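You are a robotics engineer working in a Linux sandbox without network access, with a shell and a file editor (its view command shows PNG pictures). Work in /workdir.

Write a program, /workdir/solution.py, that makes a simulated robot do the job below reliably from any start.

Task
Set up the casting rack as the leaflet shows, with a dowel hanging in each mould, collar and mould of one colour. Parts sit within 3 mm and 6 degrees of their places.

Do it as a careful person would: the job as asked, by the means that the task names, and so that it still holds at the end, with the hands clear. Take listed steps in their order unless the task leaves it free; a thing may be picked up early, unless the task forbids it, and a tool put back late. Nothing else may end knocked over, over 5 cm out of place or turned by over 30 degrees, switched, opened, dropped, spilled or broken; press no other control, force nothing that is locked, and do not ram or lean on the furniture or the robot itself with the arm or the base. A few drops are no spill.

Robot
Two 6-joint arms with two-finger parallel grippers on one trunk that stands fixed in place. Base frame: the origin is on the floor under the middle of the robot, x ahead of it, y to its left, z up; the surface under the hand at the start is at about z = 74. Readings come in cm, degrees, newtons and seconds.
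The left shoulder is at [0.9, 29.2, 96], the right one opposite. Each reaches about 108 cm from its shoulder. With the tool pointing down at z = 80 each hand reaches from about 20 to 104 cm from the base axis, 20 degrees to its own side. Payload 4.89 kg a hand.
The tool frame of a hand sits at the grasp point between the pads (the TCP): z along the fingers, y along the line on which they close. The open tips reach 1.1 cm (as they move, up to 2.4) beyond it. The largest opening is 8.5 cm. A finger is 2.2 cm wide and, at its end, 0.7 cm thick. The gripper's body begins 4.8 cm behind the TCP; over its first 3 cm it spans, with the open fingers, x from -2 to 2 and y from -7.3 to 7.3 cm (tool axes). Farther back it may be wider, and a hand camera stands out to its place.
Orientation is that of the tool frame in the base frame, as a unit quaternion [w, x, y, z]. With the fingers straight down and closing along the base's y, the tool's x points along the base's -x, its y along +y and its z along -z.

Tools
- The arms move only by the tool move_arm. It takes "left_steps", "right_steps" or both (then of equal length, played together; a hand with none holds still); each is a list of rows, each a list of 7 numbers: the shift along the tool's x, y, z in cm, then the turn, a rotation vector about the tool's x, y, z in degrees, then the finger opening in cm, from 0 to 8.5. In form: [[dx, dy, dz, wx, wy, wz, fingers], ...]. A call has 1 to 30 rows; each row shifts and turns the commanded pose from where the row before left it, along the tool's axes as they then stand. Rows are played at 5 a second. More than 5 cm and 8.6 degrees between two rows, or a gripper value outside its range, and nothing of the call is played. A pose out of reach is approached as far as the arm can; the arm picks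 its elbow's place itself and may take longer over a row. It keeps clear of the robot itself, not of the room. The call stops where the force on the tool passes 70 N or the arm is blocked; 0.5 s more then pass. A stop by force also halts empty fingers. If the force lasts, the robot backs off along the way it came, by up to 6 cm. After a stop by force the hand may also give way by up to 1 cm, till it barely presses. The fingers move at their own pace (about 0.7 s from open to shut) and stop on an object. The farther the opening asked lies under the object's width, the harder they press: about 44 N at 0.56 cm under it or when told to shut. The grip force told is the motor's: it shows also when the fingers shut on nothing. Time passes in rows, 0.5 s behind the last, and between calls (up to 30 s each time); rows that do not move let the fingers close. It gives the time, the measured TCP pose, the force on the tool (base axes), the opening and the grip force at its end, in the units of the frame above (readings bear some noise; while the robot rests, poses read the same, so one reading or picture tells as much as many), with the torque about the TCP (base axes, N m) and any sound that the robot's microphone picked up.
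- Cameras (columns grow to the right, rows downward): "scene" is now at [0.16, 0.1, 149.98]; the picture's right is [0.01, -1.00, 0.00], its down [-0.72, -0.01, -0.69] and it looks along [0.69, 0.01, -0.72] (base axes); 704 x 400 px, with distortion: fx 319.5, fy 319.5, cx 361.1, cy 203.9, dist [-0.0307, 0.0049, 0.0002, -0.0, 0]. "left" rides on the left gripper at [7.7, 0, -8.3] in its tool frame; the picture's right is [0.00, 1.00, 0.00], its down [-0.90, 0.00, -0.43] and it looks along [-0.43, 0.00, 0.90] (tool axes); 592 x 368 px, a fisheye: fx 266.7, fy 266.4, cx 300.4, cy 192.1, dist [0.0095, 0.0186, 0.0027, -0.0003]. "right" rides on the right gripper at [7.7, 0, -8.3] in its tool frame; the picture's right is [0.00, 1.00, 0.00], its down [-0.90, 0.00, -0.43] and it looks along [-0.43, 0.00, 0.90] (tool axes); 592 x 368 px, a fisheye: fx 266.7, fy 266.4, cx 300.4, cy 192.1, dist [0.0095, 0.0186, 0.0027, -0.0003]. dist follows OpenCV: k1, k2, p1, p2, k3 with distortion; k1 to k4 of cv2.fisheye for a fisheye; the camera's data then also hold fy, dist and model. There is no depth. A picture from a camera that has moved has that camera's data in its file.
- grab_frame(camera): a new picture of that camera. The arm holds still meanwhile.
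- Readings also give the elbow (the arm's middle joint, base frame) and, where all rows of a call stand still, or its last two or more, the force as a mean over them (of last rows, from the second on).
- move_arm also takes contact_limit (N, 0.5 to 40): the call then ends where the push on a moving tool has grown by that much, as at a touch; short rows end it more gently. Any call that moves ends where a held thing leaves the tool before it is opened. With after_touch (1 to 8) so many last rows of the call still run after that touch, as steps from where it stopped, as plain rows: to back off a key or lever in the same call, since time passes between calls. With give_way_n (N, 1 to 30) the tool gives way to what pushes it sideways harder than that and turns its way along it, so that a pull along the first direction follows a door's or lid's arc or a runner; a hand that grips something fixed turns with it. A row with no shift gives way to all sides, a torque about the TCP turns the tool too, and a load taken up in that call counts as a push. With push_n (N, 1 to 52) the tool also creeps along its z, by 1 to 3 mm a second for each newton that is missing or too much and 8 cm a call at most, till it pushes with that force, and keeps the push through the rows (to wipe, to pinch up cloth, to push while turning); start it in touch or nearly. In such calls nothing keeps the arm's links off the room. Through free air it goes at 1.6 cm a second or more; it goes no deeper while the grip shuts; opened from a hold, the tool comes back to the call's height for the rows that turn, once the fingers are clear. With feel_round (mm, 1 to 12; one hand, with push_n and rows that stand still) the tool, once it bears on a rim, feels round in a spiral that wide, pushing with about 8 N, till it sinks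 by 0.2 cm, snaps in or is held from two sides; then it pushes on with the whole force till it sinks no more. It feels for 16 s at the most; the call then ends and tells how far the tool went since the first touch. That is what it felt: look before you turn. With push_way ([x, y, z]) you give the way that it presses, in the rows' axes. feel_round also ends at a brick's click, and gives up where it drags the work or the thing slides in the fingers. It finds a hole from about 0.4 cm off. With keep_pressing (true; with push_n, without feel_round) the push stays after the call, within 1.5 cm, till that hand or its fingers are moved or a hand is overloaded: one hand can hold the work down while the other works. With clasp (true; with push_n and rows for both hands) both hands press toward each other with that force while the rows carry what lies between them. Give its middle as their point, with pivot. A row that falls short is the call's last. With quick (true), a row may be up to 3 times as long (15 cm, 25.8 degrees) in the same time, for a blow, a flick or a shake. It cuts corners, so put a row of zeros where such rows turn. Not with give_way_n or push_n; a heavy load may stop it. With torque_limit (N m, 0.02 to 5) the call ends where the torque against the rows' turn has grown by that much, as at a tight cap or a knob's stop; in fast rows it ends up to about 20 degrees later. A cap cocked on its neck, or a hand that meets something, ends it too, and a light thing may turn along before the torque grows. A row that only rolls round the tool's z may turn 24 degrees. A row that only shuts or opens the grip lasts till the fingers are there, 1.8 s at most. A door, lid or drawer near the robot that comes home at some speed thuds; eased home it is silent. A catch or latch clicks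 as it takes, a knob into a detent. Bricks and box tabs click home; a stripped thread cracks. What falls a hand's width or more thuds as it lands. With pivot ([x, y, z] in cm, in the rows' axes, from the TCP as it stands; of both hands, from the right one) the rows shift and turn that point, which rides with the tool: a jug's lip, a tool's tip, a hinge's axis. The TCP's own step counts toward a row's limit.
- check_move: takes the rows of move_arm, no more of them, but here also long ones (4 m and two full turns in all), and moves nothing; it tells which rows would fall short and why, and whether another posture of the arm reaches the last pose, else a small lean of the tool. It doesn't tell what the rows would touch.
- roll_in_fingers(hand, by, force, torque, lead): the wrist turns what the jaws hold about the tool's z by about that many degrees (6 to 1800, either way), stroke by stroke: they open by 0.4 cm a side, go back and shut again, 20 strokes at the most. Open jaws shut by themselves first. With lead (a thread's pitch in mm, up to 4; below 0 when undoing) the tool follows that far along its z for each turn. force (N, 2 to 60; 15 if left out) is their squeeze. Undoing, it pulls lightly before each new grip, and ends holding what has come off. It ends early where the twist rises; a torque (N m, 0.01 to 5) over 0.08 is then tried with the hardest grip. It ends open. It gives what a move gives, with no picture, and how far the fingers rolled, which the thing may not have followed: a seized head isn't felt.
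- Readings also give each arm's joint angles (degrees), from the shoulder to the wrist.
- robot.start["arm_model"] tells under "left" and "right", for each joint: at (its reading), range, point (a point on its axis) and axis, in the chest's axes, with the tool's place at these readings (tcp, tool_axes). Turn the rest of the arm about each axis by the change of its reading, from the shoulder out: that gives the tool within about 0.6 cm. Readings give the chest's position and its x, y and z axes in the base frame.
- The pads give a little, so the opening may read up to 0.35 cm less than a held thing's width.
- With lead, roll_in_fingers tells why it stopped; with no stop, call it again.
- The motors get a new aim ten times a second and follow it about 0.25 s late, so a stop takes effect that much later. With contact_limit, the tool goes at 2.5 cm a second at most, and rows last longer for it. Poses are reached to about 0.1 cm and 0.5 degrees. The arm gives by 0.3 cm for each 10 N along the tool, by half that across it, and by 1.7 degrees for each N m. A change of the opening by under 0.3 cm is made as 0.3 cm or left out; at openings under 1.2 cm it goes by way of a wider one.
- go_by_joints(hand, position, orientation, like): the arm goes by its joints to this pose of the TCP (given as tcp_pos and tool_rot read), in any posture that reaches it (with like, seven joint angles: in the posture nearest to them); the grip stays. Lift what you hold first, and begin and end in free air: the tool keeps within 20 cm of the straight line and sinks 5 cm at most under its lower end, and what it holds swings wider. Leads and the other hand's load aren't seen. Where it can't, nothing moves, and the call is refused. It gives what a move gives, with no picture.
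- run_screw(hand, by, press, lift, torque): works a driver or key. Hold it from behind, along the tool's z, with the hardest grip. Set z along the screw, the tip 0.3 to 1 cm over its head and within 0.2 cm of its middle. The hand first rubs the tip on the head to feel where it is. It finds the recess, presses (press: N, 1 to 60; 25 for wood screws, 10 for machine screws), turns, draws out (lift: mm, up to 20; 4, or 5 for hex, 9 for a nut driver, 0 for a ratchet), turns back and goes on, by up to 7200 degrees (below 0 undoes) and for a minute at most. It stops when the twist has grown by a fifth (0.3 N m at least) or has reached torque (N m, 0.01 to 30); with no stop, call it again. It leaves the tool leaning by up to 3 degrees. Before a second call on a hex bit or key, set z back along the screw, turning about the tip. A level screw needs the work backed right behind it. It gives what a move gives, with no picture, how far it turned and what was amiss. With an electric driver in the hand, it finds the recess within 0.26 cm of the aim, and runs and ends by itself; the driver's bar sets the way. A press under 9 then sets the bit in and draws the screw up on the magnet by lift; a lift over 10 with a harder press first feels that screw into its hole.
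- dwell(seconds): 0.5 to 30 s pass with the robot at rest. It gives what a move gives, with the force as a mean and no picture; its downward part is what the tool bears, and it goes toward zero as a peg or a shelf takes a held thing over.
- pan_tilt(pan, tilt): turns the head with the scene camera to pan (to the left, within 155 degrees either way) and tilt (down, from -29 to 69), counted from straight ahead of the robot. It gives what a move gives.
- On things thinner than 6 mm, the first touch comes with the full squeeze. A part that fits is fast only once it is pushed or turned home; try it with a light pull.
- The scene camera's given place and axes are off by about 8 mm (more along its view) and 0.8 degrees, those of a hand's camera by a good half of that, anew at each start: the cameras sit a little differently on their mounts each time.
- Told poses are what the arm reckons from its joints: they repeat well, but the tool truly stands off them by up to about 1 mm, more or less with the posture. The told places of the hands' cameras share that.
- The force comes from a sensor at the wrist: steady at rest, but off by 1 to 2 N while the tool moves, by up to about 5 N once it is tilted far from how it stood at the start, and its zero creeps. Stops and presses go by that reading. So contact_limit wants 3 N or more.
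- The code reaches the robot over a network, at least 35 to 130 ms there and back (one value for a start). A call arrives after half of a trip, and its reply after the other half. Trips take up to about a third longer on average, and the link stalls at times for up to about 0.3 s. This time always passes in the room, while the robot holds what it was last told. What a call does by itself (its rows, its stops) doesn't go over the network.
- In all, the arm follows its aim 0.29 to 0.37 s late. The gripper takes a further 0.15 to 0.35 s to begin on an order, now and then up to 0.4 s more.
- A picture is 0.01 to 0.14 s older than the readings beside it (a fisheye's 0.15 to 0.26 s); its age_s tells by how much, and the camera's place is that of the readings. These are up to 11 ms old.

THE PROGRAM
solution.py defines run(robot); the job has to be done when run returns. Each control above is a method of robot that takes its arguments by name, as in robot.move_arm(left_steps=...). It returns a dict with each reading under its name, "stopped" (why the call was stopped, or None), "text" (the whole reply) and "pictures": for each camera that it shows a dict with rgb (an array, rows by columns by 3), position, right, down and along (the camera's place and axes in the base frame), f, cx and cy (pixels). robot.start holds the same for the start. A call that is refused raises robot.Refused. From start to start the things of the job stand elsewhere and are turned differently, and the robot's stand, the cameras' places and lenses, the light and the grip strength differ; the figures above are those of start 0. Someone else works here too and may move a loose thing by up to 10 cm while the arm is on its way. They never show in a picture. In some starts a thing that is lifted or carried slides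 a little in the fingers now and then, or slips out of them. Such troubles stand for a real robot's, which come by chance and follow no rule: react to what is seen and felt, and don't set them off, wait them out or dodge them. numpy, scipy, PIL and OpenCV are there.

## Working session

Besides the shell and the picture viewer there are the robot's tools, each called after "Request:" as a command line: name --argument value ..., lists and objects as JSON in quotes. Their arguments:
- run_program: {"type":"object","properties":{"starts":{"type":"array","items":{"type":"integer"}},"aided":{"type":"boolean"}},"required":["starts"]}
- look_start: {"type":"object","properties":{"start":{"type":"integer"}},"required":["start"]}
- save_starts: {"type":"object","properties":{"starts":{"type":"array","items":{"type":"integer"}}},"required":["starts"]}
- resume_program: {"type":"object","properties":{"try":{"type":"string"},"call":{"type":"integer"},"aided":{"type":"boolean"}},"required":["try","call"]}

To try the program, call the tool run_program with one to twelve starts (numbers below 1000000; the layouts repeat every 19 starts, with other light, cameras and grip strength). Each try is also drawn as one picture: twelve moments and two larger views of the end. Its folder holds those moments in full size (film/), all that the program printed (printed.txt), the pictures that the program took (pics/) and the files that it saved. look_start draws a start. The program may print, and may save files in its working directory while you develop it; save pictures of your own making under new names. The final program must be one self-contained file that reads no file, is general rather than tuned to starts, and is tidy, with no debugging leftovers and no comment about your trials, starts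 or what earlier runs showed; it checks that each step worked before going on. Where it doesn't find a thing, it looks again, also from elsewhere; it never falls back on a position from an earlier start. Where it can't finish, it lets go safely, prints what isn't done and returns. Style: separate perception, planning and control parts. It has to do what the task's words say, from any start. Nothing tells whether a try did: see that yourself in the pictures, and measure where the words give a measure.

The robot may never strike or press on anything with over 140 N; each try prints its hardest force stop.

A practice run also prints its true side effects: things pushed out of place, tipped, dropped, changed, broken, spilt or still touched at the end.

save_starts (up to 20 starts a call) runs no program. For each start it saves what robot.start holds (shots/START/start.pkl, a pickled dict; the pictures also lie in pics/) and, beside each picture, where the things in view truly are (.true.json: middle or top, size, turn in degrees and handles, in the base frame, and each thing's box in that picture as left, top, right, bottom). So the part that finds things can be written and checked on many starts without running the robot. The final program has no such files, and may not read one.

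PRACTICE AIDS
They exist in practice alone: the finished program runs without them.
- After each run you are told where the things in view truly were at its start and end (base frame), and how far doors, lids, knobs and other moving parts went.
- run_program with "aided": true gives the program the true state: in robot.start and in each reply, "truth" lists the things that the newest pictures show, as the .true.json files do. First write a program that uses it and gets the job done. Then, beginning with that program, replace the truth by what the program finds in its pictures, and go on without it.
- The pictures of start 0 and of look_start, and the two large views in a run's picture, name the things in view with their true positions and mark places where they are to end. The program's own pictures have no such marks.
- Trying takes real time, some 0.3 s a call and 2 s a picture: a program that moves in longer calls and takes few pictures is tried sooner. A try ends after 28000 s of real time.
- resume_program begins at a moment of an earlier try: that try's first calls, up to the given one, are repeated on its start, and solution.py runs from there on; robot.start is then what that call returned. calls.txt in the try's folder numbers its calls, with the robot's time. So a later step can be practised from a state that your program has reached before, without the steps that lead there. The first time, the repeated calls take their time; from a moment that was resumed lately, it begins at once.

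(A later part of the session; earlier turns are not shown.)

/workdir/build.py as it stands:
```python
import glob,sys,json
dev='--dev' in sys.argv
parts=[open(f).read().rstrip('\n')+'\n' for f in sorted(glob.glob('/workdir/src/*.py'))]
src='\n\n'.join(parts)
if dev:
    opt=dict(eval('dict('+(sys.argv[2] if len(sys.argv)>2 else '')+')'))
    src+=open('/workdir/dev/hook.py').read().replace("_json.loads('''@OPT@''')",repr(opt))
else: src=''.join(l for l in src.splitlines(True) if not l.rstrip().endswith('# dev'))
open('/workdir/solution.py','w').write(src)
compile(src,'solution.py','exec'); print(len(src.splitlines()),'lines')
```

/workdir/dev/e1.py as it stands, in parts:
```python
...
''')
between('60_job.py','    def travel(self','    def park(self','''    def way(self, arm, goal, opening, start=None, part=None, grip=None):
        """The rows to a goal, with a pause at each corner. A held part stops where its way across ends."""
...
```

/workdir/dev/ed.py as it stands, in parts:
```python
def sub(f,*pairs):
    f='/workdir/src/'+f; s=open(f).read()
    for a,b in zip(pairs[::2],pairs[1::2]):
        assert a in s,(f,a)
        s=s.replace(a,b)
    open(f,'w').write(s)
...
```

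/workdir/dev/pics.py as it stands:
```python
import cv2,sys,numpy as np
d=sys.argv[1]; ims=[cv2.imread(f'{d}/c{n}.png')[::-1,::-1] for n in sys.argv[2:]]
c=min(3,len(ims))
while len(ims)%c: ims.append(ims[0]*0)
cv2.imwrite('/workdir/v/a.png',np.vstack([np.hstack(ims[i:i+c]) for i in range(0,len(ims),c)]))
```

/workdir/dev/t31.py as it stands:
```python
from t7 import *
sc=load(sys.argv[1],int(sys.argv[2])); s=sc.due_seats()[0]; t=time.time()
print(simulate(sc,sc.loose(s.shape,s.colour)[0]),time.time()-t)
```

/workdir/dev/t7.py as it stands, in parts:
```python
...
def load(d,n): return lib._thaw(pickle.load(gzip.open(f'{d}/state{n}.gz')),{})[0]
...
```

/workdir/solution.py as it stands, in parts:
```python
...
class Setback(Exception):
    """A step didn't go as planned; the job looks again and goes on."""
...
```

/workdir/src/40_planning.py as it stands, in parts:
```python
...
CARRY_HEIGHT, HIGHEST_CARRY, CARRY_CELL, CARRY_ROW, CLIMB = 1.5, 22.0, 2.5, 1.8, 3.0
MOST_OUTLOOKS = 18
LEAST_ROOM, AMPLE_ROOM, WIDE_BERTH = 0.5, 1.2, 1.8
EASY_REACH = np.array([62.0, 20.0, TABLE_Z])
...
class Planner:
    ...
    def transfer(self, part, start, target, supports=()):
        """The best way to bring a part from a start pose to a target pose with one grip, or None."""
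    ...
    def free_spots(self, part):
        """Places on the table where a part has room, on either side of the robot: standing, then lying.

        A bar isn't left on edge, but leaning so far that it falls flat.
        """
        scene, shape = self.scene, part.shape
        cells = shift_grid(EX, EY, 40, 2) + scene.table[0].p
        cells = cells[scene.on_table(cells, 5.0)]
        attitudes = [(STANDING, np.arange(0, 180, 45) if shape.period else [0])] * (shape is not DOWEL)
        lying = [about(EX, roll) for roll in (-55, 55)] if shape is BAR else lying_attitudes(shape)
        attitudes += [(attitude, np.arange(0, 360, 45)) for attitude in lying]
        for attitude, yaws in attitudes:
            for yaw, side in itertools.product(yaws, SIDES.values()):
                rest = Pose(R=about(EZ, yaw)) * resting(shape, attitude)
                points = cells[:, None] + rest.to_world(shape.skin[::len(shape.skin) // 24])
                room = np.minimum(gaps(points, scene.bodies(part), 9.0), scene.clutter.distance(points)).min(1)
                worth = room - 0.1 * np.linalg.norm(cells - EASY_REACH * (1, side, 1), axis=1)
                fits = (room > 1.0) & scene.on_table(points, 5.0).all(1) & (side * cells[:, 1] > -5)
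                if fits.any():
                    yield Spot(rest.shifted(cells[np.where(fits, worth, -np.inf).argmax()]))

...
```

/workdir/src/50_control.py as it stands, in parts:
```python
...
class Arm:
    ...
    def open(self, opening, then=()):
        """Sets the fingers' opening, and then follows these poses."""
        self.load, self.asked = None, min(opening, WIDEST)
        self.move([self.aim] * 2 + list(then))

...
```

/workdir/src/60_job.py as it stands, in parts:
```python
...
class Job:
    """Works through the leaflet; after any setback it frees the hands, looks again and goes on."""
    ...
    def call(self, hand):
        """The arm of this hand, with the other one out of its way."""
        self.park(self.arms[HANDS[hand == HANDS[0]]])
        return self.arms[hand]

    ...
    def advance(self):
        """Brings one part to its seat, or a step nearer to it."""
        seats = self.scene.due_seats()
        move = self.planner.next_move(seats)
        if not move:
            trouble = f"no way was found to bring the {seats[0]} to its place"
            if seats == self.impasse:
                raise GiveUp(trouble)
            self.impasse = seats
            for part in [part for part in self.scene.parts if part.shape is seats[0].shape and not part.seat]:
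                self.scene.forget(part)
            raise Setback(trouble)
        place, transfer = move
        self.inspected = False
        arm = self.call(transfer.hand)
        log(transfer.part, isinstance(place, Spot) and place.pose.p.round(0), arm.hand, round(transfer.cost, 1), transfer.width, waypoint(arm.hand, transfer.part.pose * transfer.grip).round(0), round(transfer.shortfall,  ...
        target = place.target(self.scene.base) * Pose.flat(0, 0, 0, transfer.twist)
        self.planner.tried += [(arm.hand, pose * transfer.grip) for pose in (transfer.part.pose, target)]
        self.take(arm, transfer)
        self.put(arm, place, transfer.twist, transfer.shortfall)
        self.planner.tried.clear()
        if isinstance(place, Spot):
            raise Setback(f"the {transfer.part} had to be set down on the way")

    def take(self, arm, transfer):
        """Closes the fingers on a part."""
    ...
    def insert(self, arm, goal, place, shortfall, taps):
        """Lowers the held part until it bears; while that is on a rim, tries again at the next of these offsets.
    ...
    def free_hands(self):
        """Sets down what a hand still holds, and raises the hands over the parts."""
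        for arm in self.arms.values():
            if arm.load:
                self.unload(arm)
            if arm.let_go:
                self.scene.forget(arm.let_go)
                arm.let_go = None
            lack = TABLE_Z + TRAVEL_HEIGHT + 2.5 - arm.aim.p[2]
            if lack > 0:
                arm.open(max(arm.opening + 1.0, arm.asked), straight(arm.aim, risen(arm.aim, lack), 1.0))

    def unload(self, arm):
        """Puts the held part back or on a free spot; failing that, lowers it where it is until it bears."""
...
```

Request:
resume_program --try "037_start35" --call 376

```text
start 35: the program ran to its end; ended at 1368 s after 67 calls; force stops 0; side effects: none; picture: runs/039_start35/film.png
truly, at the start (base frame, cm): casting rack base middle [67.9, 2.8, 75.1], turned -89.0 degrees; round spirit level middle [84.5, -41.0, 74.9], turned 81.0 degrees; mould jacket middle [53.5, 18.6, 75.7], turned -91.0 degrees; silicone mould middle [56.0, -38.1, 76.4], turned -49.0 degrees; collared dowel middle [74.8, -32.0, 80.4], turned 96.0 degrees; mould jacket middle [52.2, 39.6, 75.7], turned -159.0 degrees; silicone mould middle [65.2, -26.4, 76.4], turned -166.0 degrees; collared dowel middle [75.4, -36.0, 80.4], turned 96.0 degrees; mould jacket middle [54.9, 28.3, 75.7], turned -80.0 degrees; silicone mould middle [83.2, -30.3, 76.4], turned -19.0 degrees; collared dowel middle [74.1, -23.4, 80.4], turned 96.0 degrees; mould jacket middle [84.6, 29.7, 75.7], turned 70.0 degrees; silicone mould middle [47.8, -9.0, 76.4], turned -97.0 degrees; collared dowel middle [74.2, -27.6, 80.4], turned 96.0 degrees; rack upright middle [87.1, 41.4, 80.0], turned -77.0 degrees; rack upright middle [66.9, 39.3, 80.0], turned -34.0 degrees
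truly, at the end (base frame, cm): casting rack base middle [71.0, 2.7, 75.1], turned -98.0 degrees; round spirit level middle [68.5, -15.1, 76.5], turned 88.0 degrees; mould jacket middle [71.6, 8.4, 77.0], turned -100.0 degrees; silicone mould middle [72.5, 15.1, 77.7], turned -12.0 degrees; collared dowel middle [74.8, -32.0, 80.4], turned 96.0 degrees; mould jacket middle [70.7, 1.6, 77.0], turned 149.0 degrees; silicone mould middle [71.6, 8.3, 77.7], turned -144.0 degrees; collared dowel middle [75.4, -36.0, 80.4], turned 96.0 degrees; mould jacket middle [69.9, -5.2, 77.0], turned -117.0 degrees; silicone mould middle [70.8, 1.6, 77.7], turned 3.0 degrees; collared dowel middle [74.1, -23.4, 80.4], turned 96.0 degrees; mould jacket middle [72.5, 15.1, 77.0], turned -25.0 degrees; silicone mould middle [69.9, -5.2, 77.7], turned -91.0 degrees; collared dowel middle [74.2, -27.6, 80.4], turned 96.0 degrees; rack upright middle [69.1, -10.6, 80.7], turned -98.0 degrees; rack upright middle [73.3, 20.6, 80.7], turned -98.0 degrees
, 107.93]
left_tool_rot: [-0.001, -0.004, 1.0, 0.0]
left_force: [-0.1, -0 [ 1.   0.  -0.3] [-0.01  0.   -9.44]
Looking again: the right arm was stopped on its way.
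[58]    stop right t: 1355.8
left_tcp_pos: [57.71, 31.84, 107.93]
left_tool_rot: [-0.001, -0.004, 1.0, 0.0]
left_force: [-0.2, -0 [1.  0.2 0. ] [-0.01  0.   -9.44]
Looking again: the right arm was stopped on its way.
[59]    stop right t: 1357.1
left_tcp_pos: [57.71, 31.84, 107.93]
left_tool_rot: [-0.001, -0.004, 1.0, 0.0]
left_force: [-0.2, -1 [ 1.2  0.2 -0.2] [-0.01  0.   -9.44]
Looking again: the right arm was stopped on its way.
[60]    stop right t: 1358.5
left_tcp_pos: [57.71, 31.84, 107.93]
left_tool_rot: [-0.001, -0.004, 1.0, 0.0]
left_force: [-0.2, -1 [ 1.   0.1 -0.1] [-0.01  0.   -9.44]
Looking again: the right arm was stopped on its way.
[61]    stop right t: 1359.9
left_tcp_pos: [57.71, 31.84, 107.93]
left_tool_rot: [-0.001, -0.004, 1.0, 0.0]
left_force: [0.0, -0. [1.  0.1 0. ] [-0.01  0.   -9.44]
Looking again: the right arm was stopped on its way.
[62]    stop right t: 1361.2
left_tcp_pos: [57.71, 31.84, 107.93]
left_tool_rot: [-0.001, -0.004, 1.0, 0.0]
left_force: [-0.1, -0 [1.1 0.1 0. ] [-0.01  0.   -9.44]
Looking again: the right arm was stopped on its way.
[63]    stop right t: 1362.6
left_tcp_pos: [57.71, 31.84, 107.93]
left_tool_rot: [-0.001, -0.004, 1.0, 0.0]
left_force: [-0.2, -1 [ 1.  -0.1 -0.1] [-0.01  0.   -9.44]
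Looking again: the right arm was stopped on its way.
Stopped: too many attempts failed.
[64]    stop right t: 1364.0
left_tcp_pos: [57.71, 31.84, 107.93]
left_tool_rot: [-0.001, -0.004, 1.0, 0.0]
left_force: [0.1, -0. [1.1 0.1 0.1] [-0.01  0.   -9.44]
While withdrawing: the right arm was stopped on its way.
[65]    stop right t: 1365.4
left_tcp_pos: [57.71, 31.84, 107.93]
left_tool_rot: [-0.001, -0.004, 1.0, 0.0]
left_force: [0.0, -0. [ 1.1  0.1 -0.2] [-0.01  0.   -9.44]
While withdrawing: the right arm was stopped on its way.
[66]    stop right t: 1366.8
left_tcp_pos: [57.71, 31.84, 107.93]
left_tool_rot: [-0.001, -0.004, 1.0, 0.0]
left_force: [0.0, -0. [ 1.   0.2 -0.1] [-0.01  0.   -9.44]
While withdrawing: the right arm was stopped on its way.
[67]    stop right t: 1368.1
left_tcp_pos: [57.71, 31.84, 107.93]
left_tool_rot: [-0.001, -0.004, 1.0, 0.0]
left_force: [-0.1, -0 [ 1.1  0.1 -0.1] [-0.01  0.   -9.44]
While withdrawing: the right arm was stopped on its way.
Not done: bar, purple dowel, yellow dowel, pink dowel, teal dowel.
real time 304 cpu 19 calls 67
```

```bash
cd /workdir; grep -v "^left_" runs/039_start35/printed.txt | head -70 | cut -c1-170;  cat > /tmp/a.py <<'EOF'
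import pickle,numpy as np
st,calls=pickle.load(open('runs/039_start35/calls.pkl','rb'))
for n in range(38,50):
    name,kw,r=calls[n-1]
    if name=='move_arm': print(n,r['right_tcp_pos'],r['right_joint angles'],r['stopped'],len(kw.get('left_steps',[])),len(kw.get('right_steps',[])))
print(calls[50][2]['text']); print(calls[50][1])
EOF
python3 /tmp/a.py
```

```text
[0] bar False left 0.3 3.0 [ 52. -21.  77. -90.  -0.   0.] 0.0
[2]    seen [0.02 0.2  0.  ] e0.98 p0.99 n155
[4]    seen [ 0.04 -0.02  0.  ] e0.96 p0.98 n80
[5]    grip 3.0 3.01 [ 0.3 -0.9  0.1]
[8]    scores [1.02 0.98 0.95 0.95]
[8]    held [ 0.01 -0.02 -0.    0.01 -0.03 -0.15] e0.95 p0.98 n72
[8]    rack None None e0.37 p0.50 n84
Looking again: the base isn't where it was.
[13]    anew [69.41  2.88 74.  ] -93.52 [  0.94   0.99 469.  ]
[16]    scores [1.02 0.98 0.95 0.95]
[16]    held [-0.   -0.    0.    0.01  0.02  0.02] e0.95 p0.98 n72
[16]    error [0.06 0.1  0.45]
[17]    lowered 0 0 0.05 [ 0.1 -1.1 -0.3]
[19]    verify [0.07 0.07 0.  ] e0.94 p0.98 n138
[22] bar False right 0.4 3.0 [ 52. -21.  77.  90.  -0.   0.] 0.0
[24]    seen [-0.06  0.03  0.  ] e0.98 p0.99 n161
[26]    seen [-0.05  0.01  0.  ] e0.97 p0.98 n100
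[27]    grip 3.0 3.01 [ 0.5 -0.2 -0.1]
[30]    scores [0.99 0.95 0.92 0.92]
[30]    held [-0.01 -0.03 -0.   -0.    0.13 -0.29] e0.94 p0.98 n90
[30]    rack None None e0.31 p0.81 n88
Looking again: the base isn't where it was.
[35]    anew [70.9   2.71 74.  ] -97.62 [  0.89   0.99 452.  ]
[38]    scores [1.02 0.98 0.95 0.95]
[38]    held [ 0.01  0.    0.   -0.    0.03  0.05] e0.95 p0.98 n90
[38]    error [0.26 0.07 0.25]
[39]    lowered 0 0 -0.04 [-0.9 -1.3  7. ]
[41]    verify [ 0.   -0.07  0.  ] e0.98 p0.99 n142
[42]    stop right t: 1332.2
Looking again: the right arm was stopped on its way.
[43]    stop right t: 1334.2
Looking again: the right arm was stopped on its way.
[44]    stop right t: 1335.9
Looking again: the right arm was stopped on its way.
[45]    stop right t: 1337.7
Looking again: the right arm was stopped on its way.
[46]    stop right t: 1339.4
Looking again: the right arm was stopped on its way.
[47]    stop right t: 1340.8
Looking again: the right arm was stopped on its way.
[48]    stop right t: 1342.2
Looking again: the right arm was stopped on its way.
[49]    stop right t: 1343.5
Looking again: the right arm was stopped on its way.
[50]    stop right t: 1344.9
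Looking again: the right arm was stopped on its way.
[51]    stop right t: 1346.3
Looking again: the right arm was stopped on its way.
[52]    stop right t: 1347.6
Looking again: the right arm was stopped on its way.
[53]    stop right t: 1349.0
Looking again: the right arm was stopped on its way.
[54]    stop right t: 1350.3
Looking again: the right arm was stopped on its way.
[55]    stop right t: 1351.7
Looking again: the right arm was stopped on its way.
[56]    stop right t: 1353.0
Looking again: the right arm was stopped on its way.
[57]    stop right t: 1354.4
Looking again: the right arm was stopped on its way.
[58]    stop right t: 1355.8
Looking again: the right arm was stopped on its way.
[59]    stop right t: 1357.1
Looking again: the right arm was stopped on its way.
[60]    stop right t: 1358.5
Looking again: the right arm was stopped on its way.
[61]    stop right t: 1359.9
Looking again: the right arm was stopped on its way.
[62]    stop right t: 1361.2
Looking again: the right arm was stopped on its way.
39 [55.92, 23.0, 76.52] [43.1, 58.0, 0.0, 58.9, 116.5, 90.0, -46.9] stopped in row 15 (right hand): the force on the tool changed by as much as was asked; the commanded pose now lies on the row's line, as far along as the tool got 0 15
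40 [55.87, 22.97, 80.3] [43.2, 55.6, 0.0, 57.6, 112.5, 90.4, -46.8] None 0 6
42 [55.86, 22.98, 80.56] [43.2, 55.4, 0.0, 57.4, 112.2, 90.4, -46.8] None 0 12
43 [55.86, 22.98, 80.56] [43.2, 55.4, 0.0, 57.4, 112.2, 90.4, -46.8] None 0 12
44 [55.86, 22.98, 80.56] [43.2, 55.4, 0.0, 57.4, 112.2, 90.4, -46.8] None 0 12
45 [55.86, 22.98, 80.56] [43.2, 55.4, 0.0, 57.4, 112.2, 90.4, -46.8] None 0 12
46 [55.86, 22.98, 80.56] [43.2, 55.4, 0.0, 57.4, 112.2, 90.4, -46.8] None 0 12
47 [55.86, 22.98, 80.56] [43.2, 55.4, 0.0, 57.4, 112.2, 90.4, -46.8] None 0 12
48 [55.86, 22.98, 80.56] [43.2, 55.4, 0.0, 57.4, 112.2, 90.4, -46.8] None 0 12
49 [55.86, 22.98, 80.56] [43.2, 55.4, 0.0, 57.4, 112.2, 90.4, -46.8] None 0 12
t: 1346.3
left_tcp_pos: [57.71, 31.84, 107.93]
left_tool_rot: [-0.001, -0.004, 1.0, 0.0]
left_force: [-0.2, -0.9, -0.4]
left_moment: [0.12, -0.03, 0.01]
left_grip_width: 4.93
left_finger_force: 0.0
left_joint angles: [-3.6, 3.1, 0.0, 96.1, 99.2, 90.0, -3.2]
left_elbow: [8.32, 41.39, 138.41]
right_tcp_pos: [55.86, 22.98, 80.56]
right_tool_rot: [-0.006, -0.707, 0.707, -0.004]
right_force: [1.2, -0.1, -0.2]
right_moment: [0.04, 0.15, 0.01]
right_grip_width: 8.51
right_finger_force: 0.1
right_joint angles: [43.2, 55.4, 0.0, 57.4, 112.2, 90.4, -46.8]
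right_elbow: [31.0, -17.51, 120.1]
right hand out of reach, approached as far as the arm can: row 3 (row 3: the arm would meet the other arm; short by 0.9 cm and 0.0 degrees)
right joints allow a turn about the tool's z of: [220.0, -120.0]
chest position: [-0.03, 0.01, 96.0]
chest axes: [[1.0, 0.0, 0.0], [0.0, 1.0, 0.0], [0.0, 0.0, 1.0]]
head pan, tilt: [4.1, 47.9]
{'right_steps': [[0.0, 0.0, 0.0, 0.0, 0.0, 0.0, 8.5], [0.0, 0.0, 0.0, 0.0, 0.0, 0.0, 8.5], [0.013351509191602032, 0.0021045581395343705, -0.9439025995296518, -2.1450749588834e-18, 1.8464903470250103e-16, 3.514397599078999e-19, 8.5], [0.013351509191605786, 0.00210455813953441, -0.9439025995296656, 0.0, 0.0, 0.0, 8.5], [0.013351509191602032, 0.00210455813953437, -0.9439025995296515, 0.0, 0.0, 0.0, 8.5], [0.013351509191602032, 0.00210455813953437, -0.9439025995296515, 0.0, 0.0, 0.0, 8.5], [0.013351509191602233, 0.00210455813953441, -0.9439025995296657, 0.0, 0.0, 0.0, 8.5], [0.013351509191605585, 0.0021045581395414755, -0.9439025995296514, 0.0, 0.0, 0.0, 8.5], [0.013351509191602032, 0.00210455813953437, -0.9439025995296515, 0.0, 0.0, 0.0, 8.5], [0.013351509191602233, 0.00210455813953441, -0.9439025995296657, 0.0, 0.0, 0.0, 8.5], [0.013351509191605585, 0.00210455813953437, -0.9439025995296514, 0.0, 0.0, 0.0, 8.5], [0.013351509191602032, 0.00210455813953437, -0.9439025995296515, 0.0, 0.0, 0.0, 8.5]]}
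```

```bash
cd /workdir; cat > /tmp/e.py <<'EOF'
import sys; sys.path.insert(0,'/workdir/dev')
from ed import *
sub('60_job.py','''                self.unload(arm)
''','''                self.unload(self.call(arm.hand))
''')
EOF
python3 /tmp/e.py; cat > /tmp/x.txt <<'EOF'
state='/workdir/runs/037_start35/state131.gz',seats=2,exec='CARRY_HEIGHT=1.0\n_f=Job.find_base_again\ndef _g(s):\n global CARRY_HEIGHT\n CARRY_HEIGHT=1.5\n _f(s)\nJob.find_base_again=_g'
EOF
python3 build.py --dev "$(cat /tmp/x.txt)"
```

```text
2540 lines
```

Request:
resume_program --try "037_start35" --call 376

```text
start 35: the program ran to its end; ended at 1348 s after 46 calls; force stops 0; side effects: none; picture: runs/040_start35/film.png
truly, at the start (base frame, cm): casting rack base middle [67.9, 2.8, 75.1], turned -89.0 degrees; round spirit level middle [84.5, -41.0, 74.9], turned 81.0 degrees; mould jacket middle [53.5, 18.6, 75.7], turned -91.0 degrees; silicone mould middle [56.0, -38.1, 76.4], turned -49.0 degrees; collared dowel middle [74.8, -32.0, 80.4], turned 96.0 degrees; mould jacket middle [52.2, 39.6, 75.7], turned -159.0 degrees; silicone mould middle [65.2, -26.4, 76.4], turned -166.0 degrees; collared dowel middle [75.4, -36.0, 80.4], turned 96.0 degrees; mould jacket middle [54.9, 28.3, 75.7], turned -80.0 degrees; silicone mould middle [83.2, -30.3, 76.4], turned -19.0 degrees; collared dowel middle [74.1, -23.4, 80.4], turned 96.0 degrees; mould jacket middle [84.6, 29.7, 75.7], turned 70.0 degrees; silicone mould middle [47.8, -9.0, 76.4], turned -97.0 degrees; collared dowel middle [74.2, -27.6, 80.4], turned 96.0 degrees; rack upright middle [87.1, 41.4, 80.0], turned -77.0 degrees; rack upright middle [66.9, 39.3, 80.0], turned -34.0 degrees
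truly, at the end (base frame, cm): casting rack base middle [69.4, 2.8, 75.1], turned -93.0 degrees; round spirit level middle [68.3, -15.1, 76.5], turned 92.0 degrees; mould jacket middle [69.6, 8.5, 77.0], turned -96.0 degrees; silicone mould middle [70.0, 15.3, 77.7], turned -8.0 degrees; collared dowel middle [70.1, 15.3, 83.0], turned 171.0 degrees; mould jacket middle [69.2, 1.7, 77.0], turned 153.0 degrees; silicone mould middle [69.6, 8.5, 77.7], turned -139.0 degrees; mould jacket middle [68.9, -5.1, 77.0], turned -113.0 degrees; silicone mould middle [69.3, 1.8, 77.7], turned 7.0 degrees; collared dowel middle [74.1, -23.4, 80.4], turned 96.0 degrees; mould jacket middle [70.0, 15.3, 77.0], turned -20.0 degrees; silicone mould middle [69.0, -5.1, 77.7], turned -86.0 degrees; collared dowel middle [74.2, -27.6, 80.4], turned 96.0 degrees; rack upright middle [68.6, -10.6, 80.7], turned -93.0 degrees; rack upright middle [70.3, 20.8, 80.7], turned -93.0 degrees; guide bar middle [69.5, 5.1, 85.4], turned 87.0 degrees
[0] bar False left 0.3 3.0 [ 52. -21.  77. -90.  -0.   0.] 0.0
[2]    seen [0.04 0.2  0.  ] e0.98 p0.99 n155
[4]    seen [ 0.03 -0.01  0.  ] e0.96 p0.98 n80
[5]    grip 3.0 3.01 [ 0.4 -1.2  0.3]
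[8]    scores [1.02 0.98 0.95 0.95]
[8]    held [ 0.02 -0.02 -0.    0.01 -0.06 -0.21] e0.95 p0.98 n70
[8]    rack None None e0.40 p0.50 n82
Looking again: the base isn't where it was.
[13]    anew [69.35  2.87 74.  ] -93.23 [  0.94   0.99 470.  ]
[17]    scores [1.02 0.98 0.95 0.95]
[17]    held [-0.01  0.    0.   -0.   -0.01  0.02] e0.95 p0.98 n70
[17]    error [0.07 0.06 0.35]
[18]    lowered 0 0 0.05 [-0.1 -0.5  2.7]
[20]    verify [0.05 0.01 0.  ] e0.96 p0.98 n138
[23] bar False right 0.4 3.0 [ 52. -21.  77.  90.  -0.   0.] 0.0
[25]    seen [-0.08  0.01  0.  ] e0.97 p0.99 n161
[27]    seen [-0.04  0.04  0.  ] e0.97 p0.98 n100
[28]    grip 3.0 3.01 [ 0.2  0.2 -0.1]
[31]    scores [1.02 0.98 0.95 0.95]
[31]    held [-0.01 -0.03  0.   -0.    0.11 -0.23] e0.95 p0.98 n90
[31]    rack [-0.03  0.03  0.  ] -0.02 e0.97 p0.93 n88
[31]    support None None
[31]    support None None
[31]    error [0.01 0.02 0.11]
[32]    lowered 0 0 -0.02 [ 0.3 -0.4  0.2]
[34]    rack [-0.02  0.    0.  ] 0.04 e0.98 p0.97 n133
[34]    support None None
[34]    support None None
[34]    verify [-0.04  0.02  0.  ] e0.96 p0.99 n134
[34] purple dowel False right 0.7 1.78 [ 75. -32.  87. -60.   9.   1.] 0.0
[36]    seen [-0.02  0.05  0.  ] e0.88 p0.91 n73
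[38]    seen [ 0.01 -0.01  0.  ] e0.89 p0.97 n73
[39]    grip 1.78 1.79 [ 0.8 -0.1  0.8]
[42]    band -1.2 0.43
[42]    scores [0.96 0.92 0.89 0.87]
[42]    band -0.1 0.43
[42]    held [ 0.14 -0.18  0.   -1.1  -0.68  0.  ] e0.87 p0.91 n72
[42]    rack [0.03 0.02 0.  ] 0.03 e0.97 p0.98 n180
[42]    support [ 0.05 -0.01  0.  ] e0.95 p0.99 n221
[42]    error [0.15 0.1  0.05]
[44]    lowered 0 0 -0.01 [ 0.7 -0.1  0.9]
[46]    rack [-0.02 -0.02  0.  ] -0.03 e0.98 p0.98 n177
[46]    support [-0.02  0.01  0.  ] e0.98 p0.99 n181
[46]    verify [0.13 0.04 0.  ] e0.92 p0.91 n57
Stopped: enough
real time 265 cpu 15 calls 46
```

```bash
cd /workdir; bash dev/q.sh runs/040_start35; python3 build.py --dev "state='/workdir/runs/036_start34/state229.gz',seats=1"
```

```text
== runs/040_start35
[0] bar left 0.3 3.0 [52 -21 77 -90 -0 0] RACK8 None None e0.40 p0.50 n
Looking again: the base isn't where it was.
[13] anew [69.35 2.87 74] -93.23 [0.94 0.99 470] L0.05
[23] bar right 0.4 3.0 [52 -21 77 90 -0 0] L-0.02
[34] purple dowel right 0.7 1.78 [75 -32 87 -60 9 1] held42 [0.14 -0.18 0. -1.1 -0.68 0.] e0.87 L-0.01
Stopped: enough

real time 265 cpu 15 calls 46

2540 lines
```

Request:
resume_program --try "036_start34" --call 229

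```text
start 34: the program ran to its end; ended at 1133 s after 116 calls; force stops 0; side effects: none; picture: runs/041_start34/film.png
truly, at the start (base frame, cm): casting rack base middle [75.6, 3.3, 75.1], turned -89.0 degrees; round spirit level middle [53.3, -0.1, 74.9], turned 103.0 degrees; mould jacket middle [55.6, 26.4, 75.7], turned -118.0 degrees; silicone mould middle [55.0, -29.3, 76.4], turned 63.0 degrees; collared dowel middle [80.1, -30.4, 80.4], turned 87.0 degrees; mould jacket middle [57.9, 34.5, 75.7], turned 110.0 degrees; silicone mould middle [87.6, -30.7, 76.4], turned 178.0 degrees; collared dowel middle [80.0, -34.4, 80.4], turned 87.0 degrees; mould jacket middle [60.2, 43.1, 75.7], turned -72.0 degrees; silicone mould middle [62.2, -39.3, 76.4], turned -99.0 degrees; collared dowel middle [80.7, -21.8, 80.4], turned 87.0 degrees; mould jacket middle [93.6, 34.1, 75.7], turned 116.0 degrees; silicone mould middle [68.6, -27.0, 76.4], turned 131.0 degrees; collared dowel middle [80.2, -26.0, 80.4], turned 87.0 degrees; rack upright middle [66.3, 28.2, 80.0], turned 92.0 degrees; rack upright middle [72.8, 38.1, 80.0], turned 178.0 degrees
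truly, at the end (base frame, cm): casting rack base middle [75.6, 3.3, 75.1], turned -89.0 degrees; round spirit level middle [76.0, -14.7, 76.5], turned 84.0 degrees; mould jacket middle [75.6, 2.2, 77.0], turned -133.0 degrees; silicone mould middle [75.2, 15.7, 77.7], turned 93.0 degrees; collared dowel middle [80.1, -30.4, 80.4], turned 87.0 degrees; mould jacket middle [75.8, -4.7, 77.0], turned 80.0 degrees; silicone mould middle [75.5, 9.0, 77.7], turned -145.0 degrees; collared dowel middle [80.0, -34.4, 80.4], turned 87.0 degrees; mould jacket middle [75.5, 9.0, 77.0], turned -102.0 degrees; silicone mould middle [75.7, 2.2, 77.7], turned -70.0 degrees; collared dowel middle [80.7, -21.8, 80.4], turned 87.0 degrees; mould jacket middle [75.2, 15.7, 77.0], turned 101.0 degrees; silicone mould middle [75.8, -4.7, 77.7], turned 146.0 degrees; collared dowel middle [80.2, -26.0, 80.4], turned 87.0 degrees; rack upright middle [75.9, -10.1, 80.7], turned 91.0 degrees; rack upright middle [75.1, 21.2, 80.7], turned -88.0 degrees
  0.6]
[55]    scores [1.   0.96 0.93 0.93]
[55]    held [ 0.01  0.01  0.02 -0.    0.12 -0.25] e0.92 p0.98 n36
[55]    error [0.06 0.13 0.12]
[56]    lowered 0 0 -0.01 [-0.5  1.2  0.6]
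[58]    verify [-0.38  0.06  0.  ] e0.74 p0.98 n109
Looking again: the bar had to be set down on the way.
[59] bar [73. 38. 75.] left 16.1 1.4 [72. 38. 78.  1. -0. 35.] 0.0
[61]    seen [ 0.   -0.23  0.  ] e0.63 p0.98 n80
[63]    seen [0.   0.01 0.  ] e0.95 p0.98 n52
[64]    grip 1.4 1.4 [-0.6  2.2  2.1]
[66]    scores [0.99 0.95 0.92 0.93]
[66]    held [ 0.01  0.01  0.02 -0.    0.06 -0.3 ] e0.92 p0.98 n36
[66]    error [0.02 0.1  0.03]
[67]    lowered 0 0 0.04 [-1.1  0.9  0.8]
[69]    verify [ 1.24 -0.35  0.  ] e0.74 p0.98 n107
Looking again: the bar had to be set down on the way.
[70] bar [73. 38. 75.] left 16.1 1.4 [74. 37. 78.  1. -0. 35.] 0.0
[72]    seen [-0.    0.03  0.  ] e0.68 p0.98 n79
[74]    seen [ 0.01 -0.    0.  ] e0.95 p0.98 n52
[75]    grip 1.4 1.4 [-0.2  1.1  1.7]
[76]    stop left stopped in row 6 (left hand): the held thing left the tool; the commanded pose is now the measured one [-0.5  1.5 -0.4] [ 1.27 -1.45  0.11]
Looking again: the bar slipped out of the fingers.
[83]    merit bar 1.45
[83]   find [('bar', array([73.5, 39.1, 75.5]), 89)] []
[83] bar [ 62. -19.  75.] left 9.5 1.4 [73. 39. 78.  1.  0.  1.] 0.0
[85]    seen [0.04 0.01 0.  ] e0.97 p0.99 n92
[87]    seen [ 0.02 -0.01  0.  ] e0.95 p0.98 n52
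[88]    grip 1.4 1.4 [0.2 0.2 0.1]
[92]    scores [0.99 0.95 0.92 0.92]
[92]    held [ 0.01  0.02  0.03 -0.   -0.    0.1 ] e0.92 p0.98 n35
[92]    error [0.16 0.03 0.19]
[93]    lowered 0 0 -0.0 [ 0.7 -1.5  0.3]
[95]    verify None None
Looking again: the bar doesn't sit in its place.
[104]    merit bar 1.55
[104]   find [('bar', array([ 61.9, -18.8,  74.7]), 0)] []
[105] bar False left 0.3 3.0 [ 62. -19.  77. -92.   0.   0.] 0.0
[108]    seen [-0.   -0.11  0.  ] e0.97 p0.99 n156
[110]    seen [-0.01 -0.    0.  ] e0.96 p0.98 n78
[111]    grip 3.0 2.99 [0.3 0.1 0.3]
[113]    scores [1.   0.96 0.93 0.93]
[113]    held [-0.05 -0.02 -0.    0.01 -0.22  0.06] e0.93 p0.98 n67
[113]    rack [-0.02 -0.08  0.  ] -0.15 e0.95 p0.50 n76
[113]    support None None
[113]    support None None
[113]    error [0.05 0.09 0.05]
[114]    lowered 0 0 -0.04 [0.4 0.2 0.8]
[116]    rack [-0.01  0.07  0.  ] 0.0 e0.97 p0.96 n147
[116]    support None None
[116]    support None None
[116]    verify [-0.06  0.    0.  ] e0.98 p0.98 n129
Stopped: enough
real time 774 cpu 130 calls 116
```

```bash
cd /workdir; bash dev/q.sh runs/041_start34; rm -f v/a.png; python3 dev/pics.py runs/041_start34 2 11 14 58 69 95
```

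```text
== runs/041_start34
[0] bar [73 38 75] left 13.5 1.4 [68 6 79 91 0 2] L0.1 verify11 [-0.23 0.06 0.] e0.73 p0.99 n121
Looking again: the bar had to be set down on the way.
[12] bar [73 38 75] left 16.1 1.4 [73 38 78 -0 -0 35] seen14 [-0. -0.01 0.] e0.63 p0.98 n80 L-0.05
Looking again: the bar had to be set down on the way.
[24] bar [73 38 75] left 16.1 1.4 [73 38 78 0 -0 35] L-0.08
Looking again: the bar had to be set down on the way.
[36] bar [73 38 75] left 16.1 1.4 [73 38 78 0 -0 35] L0.09
Looking again: the bar had to be set down on the way.
[48] bar [73 38 75] left 16.1 1.4 [73 38 78 0 -0 35] L-0.01 verify58 [-0.38 0.06 0.] e0.74 p0.98 n109
Looking again: the bar had to be set down on the way.
[59] bar [73 38 75] left 16.1 1.4 [72 38 78 1 -0 35] seen61 [0. -0.23 0.] e0.63 p0.98 n80 L0.04 verify69 [1.24 -0.35 0.] e0.74 p0.98 n107
Looking again: the bar had to be set down on the way.
[70] bar [73 38 75] left 16.1 1.4 [74 37 78 1 -0 35] seen72 [-0. 0.03 0.] e0.68 p0.98 n79 STOP76 left stopped in row 6 (left hand): the held thing left the tool; the 
Looking again: the bar slipped out of the fingers.
[83] find [('bar', array([73.5, 39.1, 75.5]), 89)] []
[83] bar [62 -19 75] left 9.5 1.4 [73 39 78 1 0 1] L-0.0 verify95 None None
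Looking again: the bar doesn't sit in its place.
[104] find [('bar', array([61.9, -18.8, 74.7]), 0)] []
[105] bar left 0.3 3.0 [62 -19 77 -92 0 0] L-0.04
Stopped: enough

real time 774 cpu 130 calls 116
```

View /workdir/v/a.png

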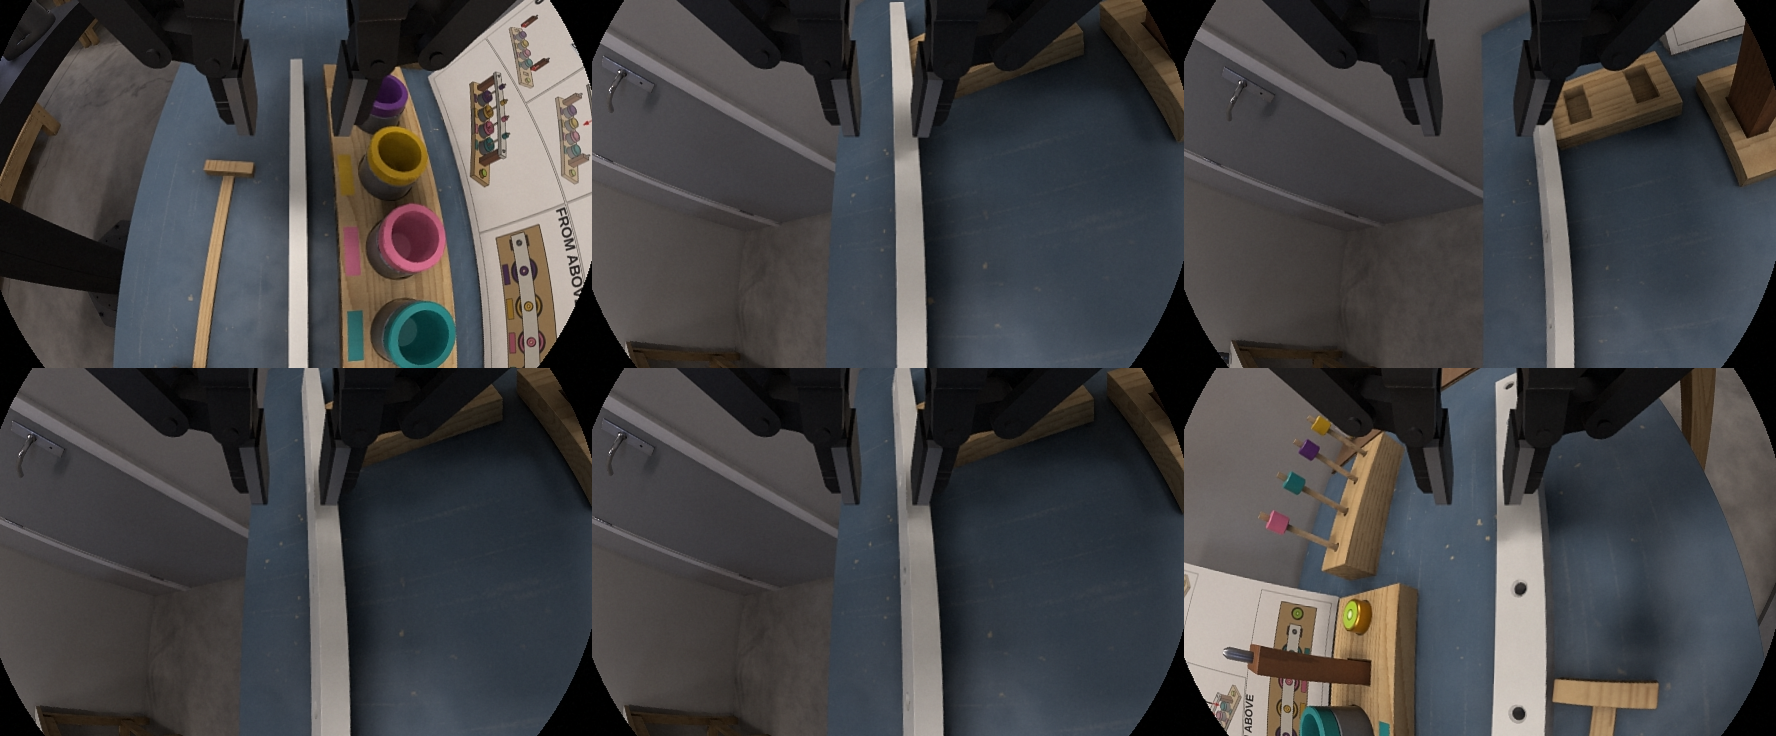

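```bash
cd /workdir; cat > /tmp/e.py <<'EOF'
import sys; sys.path.insert(0,'/workdir/dev')
from ed import *
sub('40_planning.py','fits = (room > 1.0)','fits = (room > SPOT_ROOM)','LEAST_ROOM, AMPLE_ROOM, WIDE_BERTH = 0.5, 1.2, 1.8','LEAST_ROOM, AMPLE_ROOM, WIDE_BERTH, SPOT_ROOM = 0.5, 1.2, 1.8, 2.5')
sub('60_job.py','''        self.planner.tried.clear()
        if isinstance(place, Spot):
            raise Setback(f"the {transfer.part} had to be set down on the way")
''','''        if isinstance(place, Spot):
            raise Setback(f"the {transfer.part} had to be set down on the way")
        self.planner.tried.clear()
''')
EOF
python3 /tmp/e.py; python3 dev/t31.py runs/036_start34 229; python3 build.py; awk 'length>120{print FILENAME":"FNR": "length}' solution.py; grep -n "log(\|checkpoint\|# dev" solution.py; python3 -m pyflakes solution.py; cat dev/t27.py
```

```text
['l14w1.4/10>36tilt55', 'l17w1.4/36>36tilt55', 'l17w1.4/36>36tilt55', 'l17w1.4/36>36tilt55', 'LOOP'] 48.18583607673645
2310 lines
solution.py:416: 121
solution.py:554: 121
solution.py:659: 124
solution.py:1116: 125
solution.py:1207: 122
solution.py:1220: 121
solution.py:1514: 132
solution.py:1594: 121
solution.py:1859: 121
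452:# Each material is a stretch in the plane of log(red / green) and log(blue / green), from lit to shaded.
510:            blueness = np.log((pixels[:, 2] + 5) / (pixels[:, 0] + 5))
523:    logs = np.log(image + 8)
# replays the surveys of recorded tries
from r import *
for d in sys.argv[1:]:
    t=time.time(); out=[]; R=Replay(d,26); lib.log=lambda *a: out.append(a); job=Job(R)
    try: job.survey()
    except (End,Setback,GiveUp) as e: print(d,'FAILED',repr(e)); continue
    import gzip; old=lib._thaw(pickle.load(gzip.open(d+'/state26.gz')),{})[0]
    off=max(min(np.linalg.norm(p.middle-q.middle) for q in job.scene.parts if q.shape is p.shape) for p in old.parts)
    print(d,[str(Body(a,None,c)) for a,c,_ in job.scene.missing()],'off %.2f'%off,'level',[a[2] for a in out if 'merit' in a[0] and a[1].shape is LEVEL],'least',min(a[2] for a in out if 'merit' in a[0]),'%.0fs'%(time.time()-t),flush=True)
python3.13: No module named pyflakes
```

```bash
cd /workdir; awk 'length>120{print FNR": "$0}' solution.py
```

```text
416:     dowels = [Seat(DOWEL, colour, RACK_MIDDLE + x, top - COLLAR_FOOT, top, [bar]) for x, colour in zip(STATIONS, labels)]
554:         tensor = np.stack([(a * b).sum(-1) for a, b in ((self.gx, self.gx), (self.gx, self.gy), (self.gy, self.gy))], -1)
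659:                 matches.append((view, points, pixels, normals, *view.nearest_edges(pixels, normals, reach, body.materials)))
1116:                     self.dowel_guesses(chart, colour) if shape is DOWEL else self.guesses(chart, shape, colour, count, True))
1207:         return seen if convincing(found) and (reach or found.edges > SURE - 0.05 and found.count > PLAIN_TO_SEE) else None
1220:         base = scan(rough, [turned(rough, angle) for angle in range(-3, 4)], shift_grid(EX, EY, 2.0, 0.2), views, others)
1514:             tips, palm = [carried(points, poses).reshape(len(open_yet), -1, 3) for points in (fingers[::every ** 2], rest[::every])]
1594:         if seats[0].shape not in (LEVEL, DOWEL) and any(part.seat for part in scene.parts if part.shape in (BAR, DOWEL)):
1859:     return straight(top, entered, GENTLE_ROW) + straight(entered, near, GUARDED_ROW) + straight(near, bottom, GENTLE_ROW)
```

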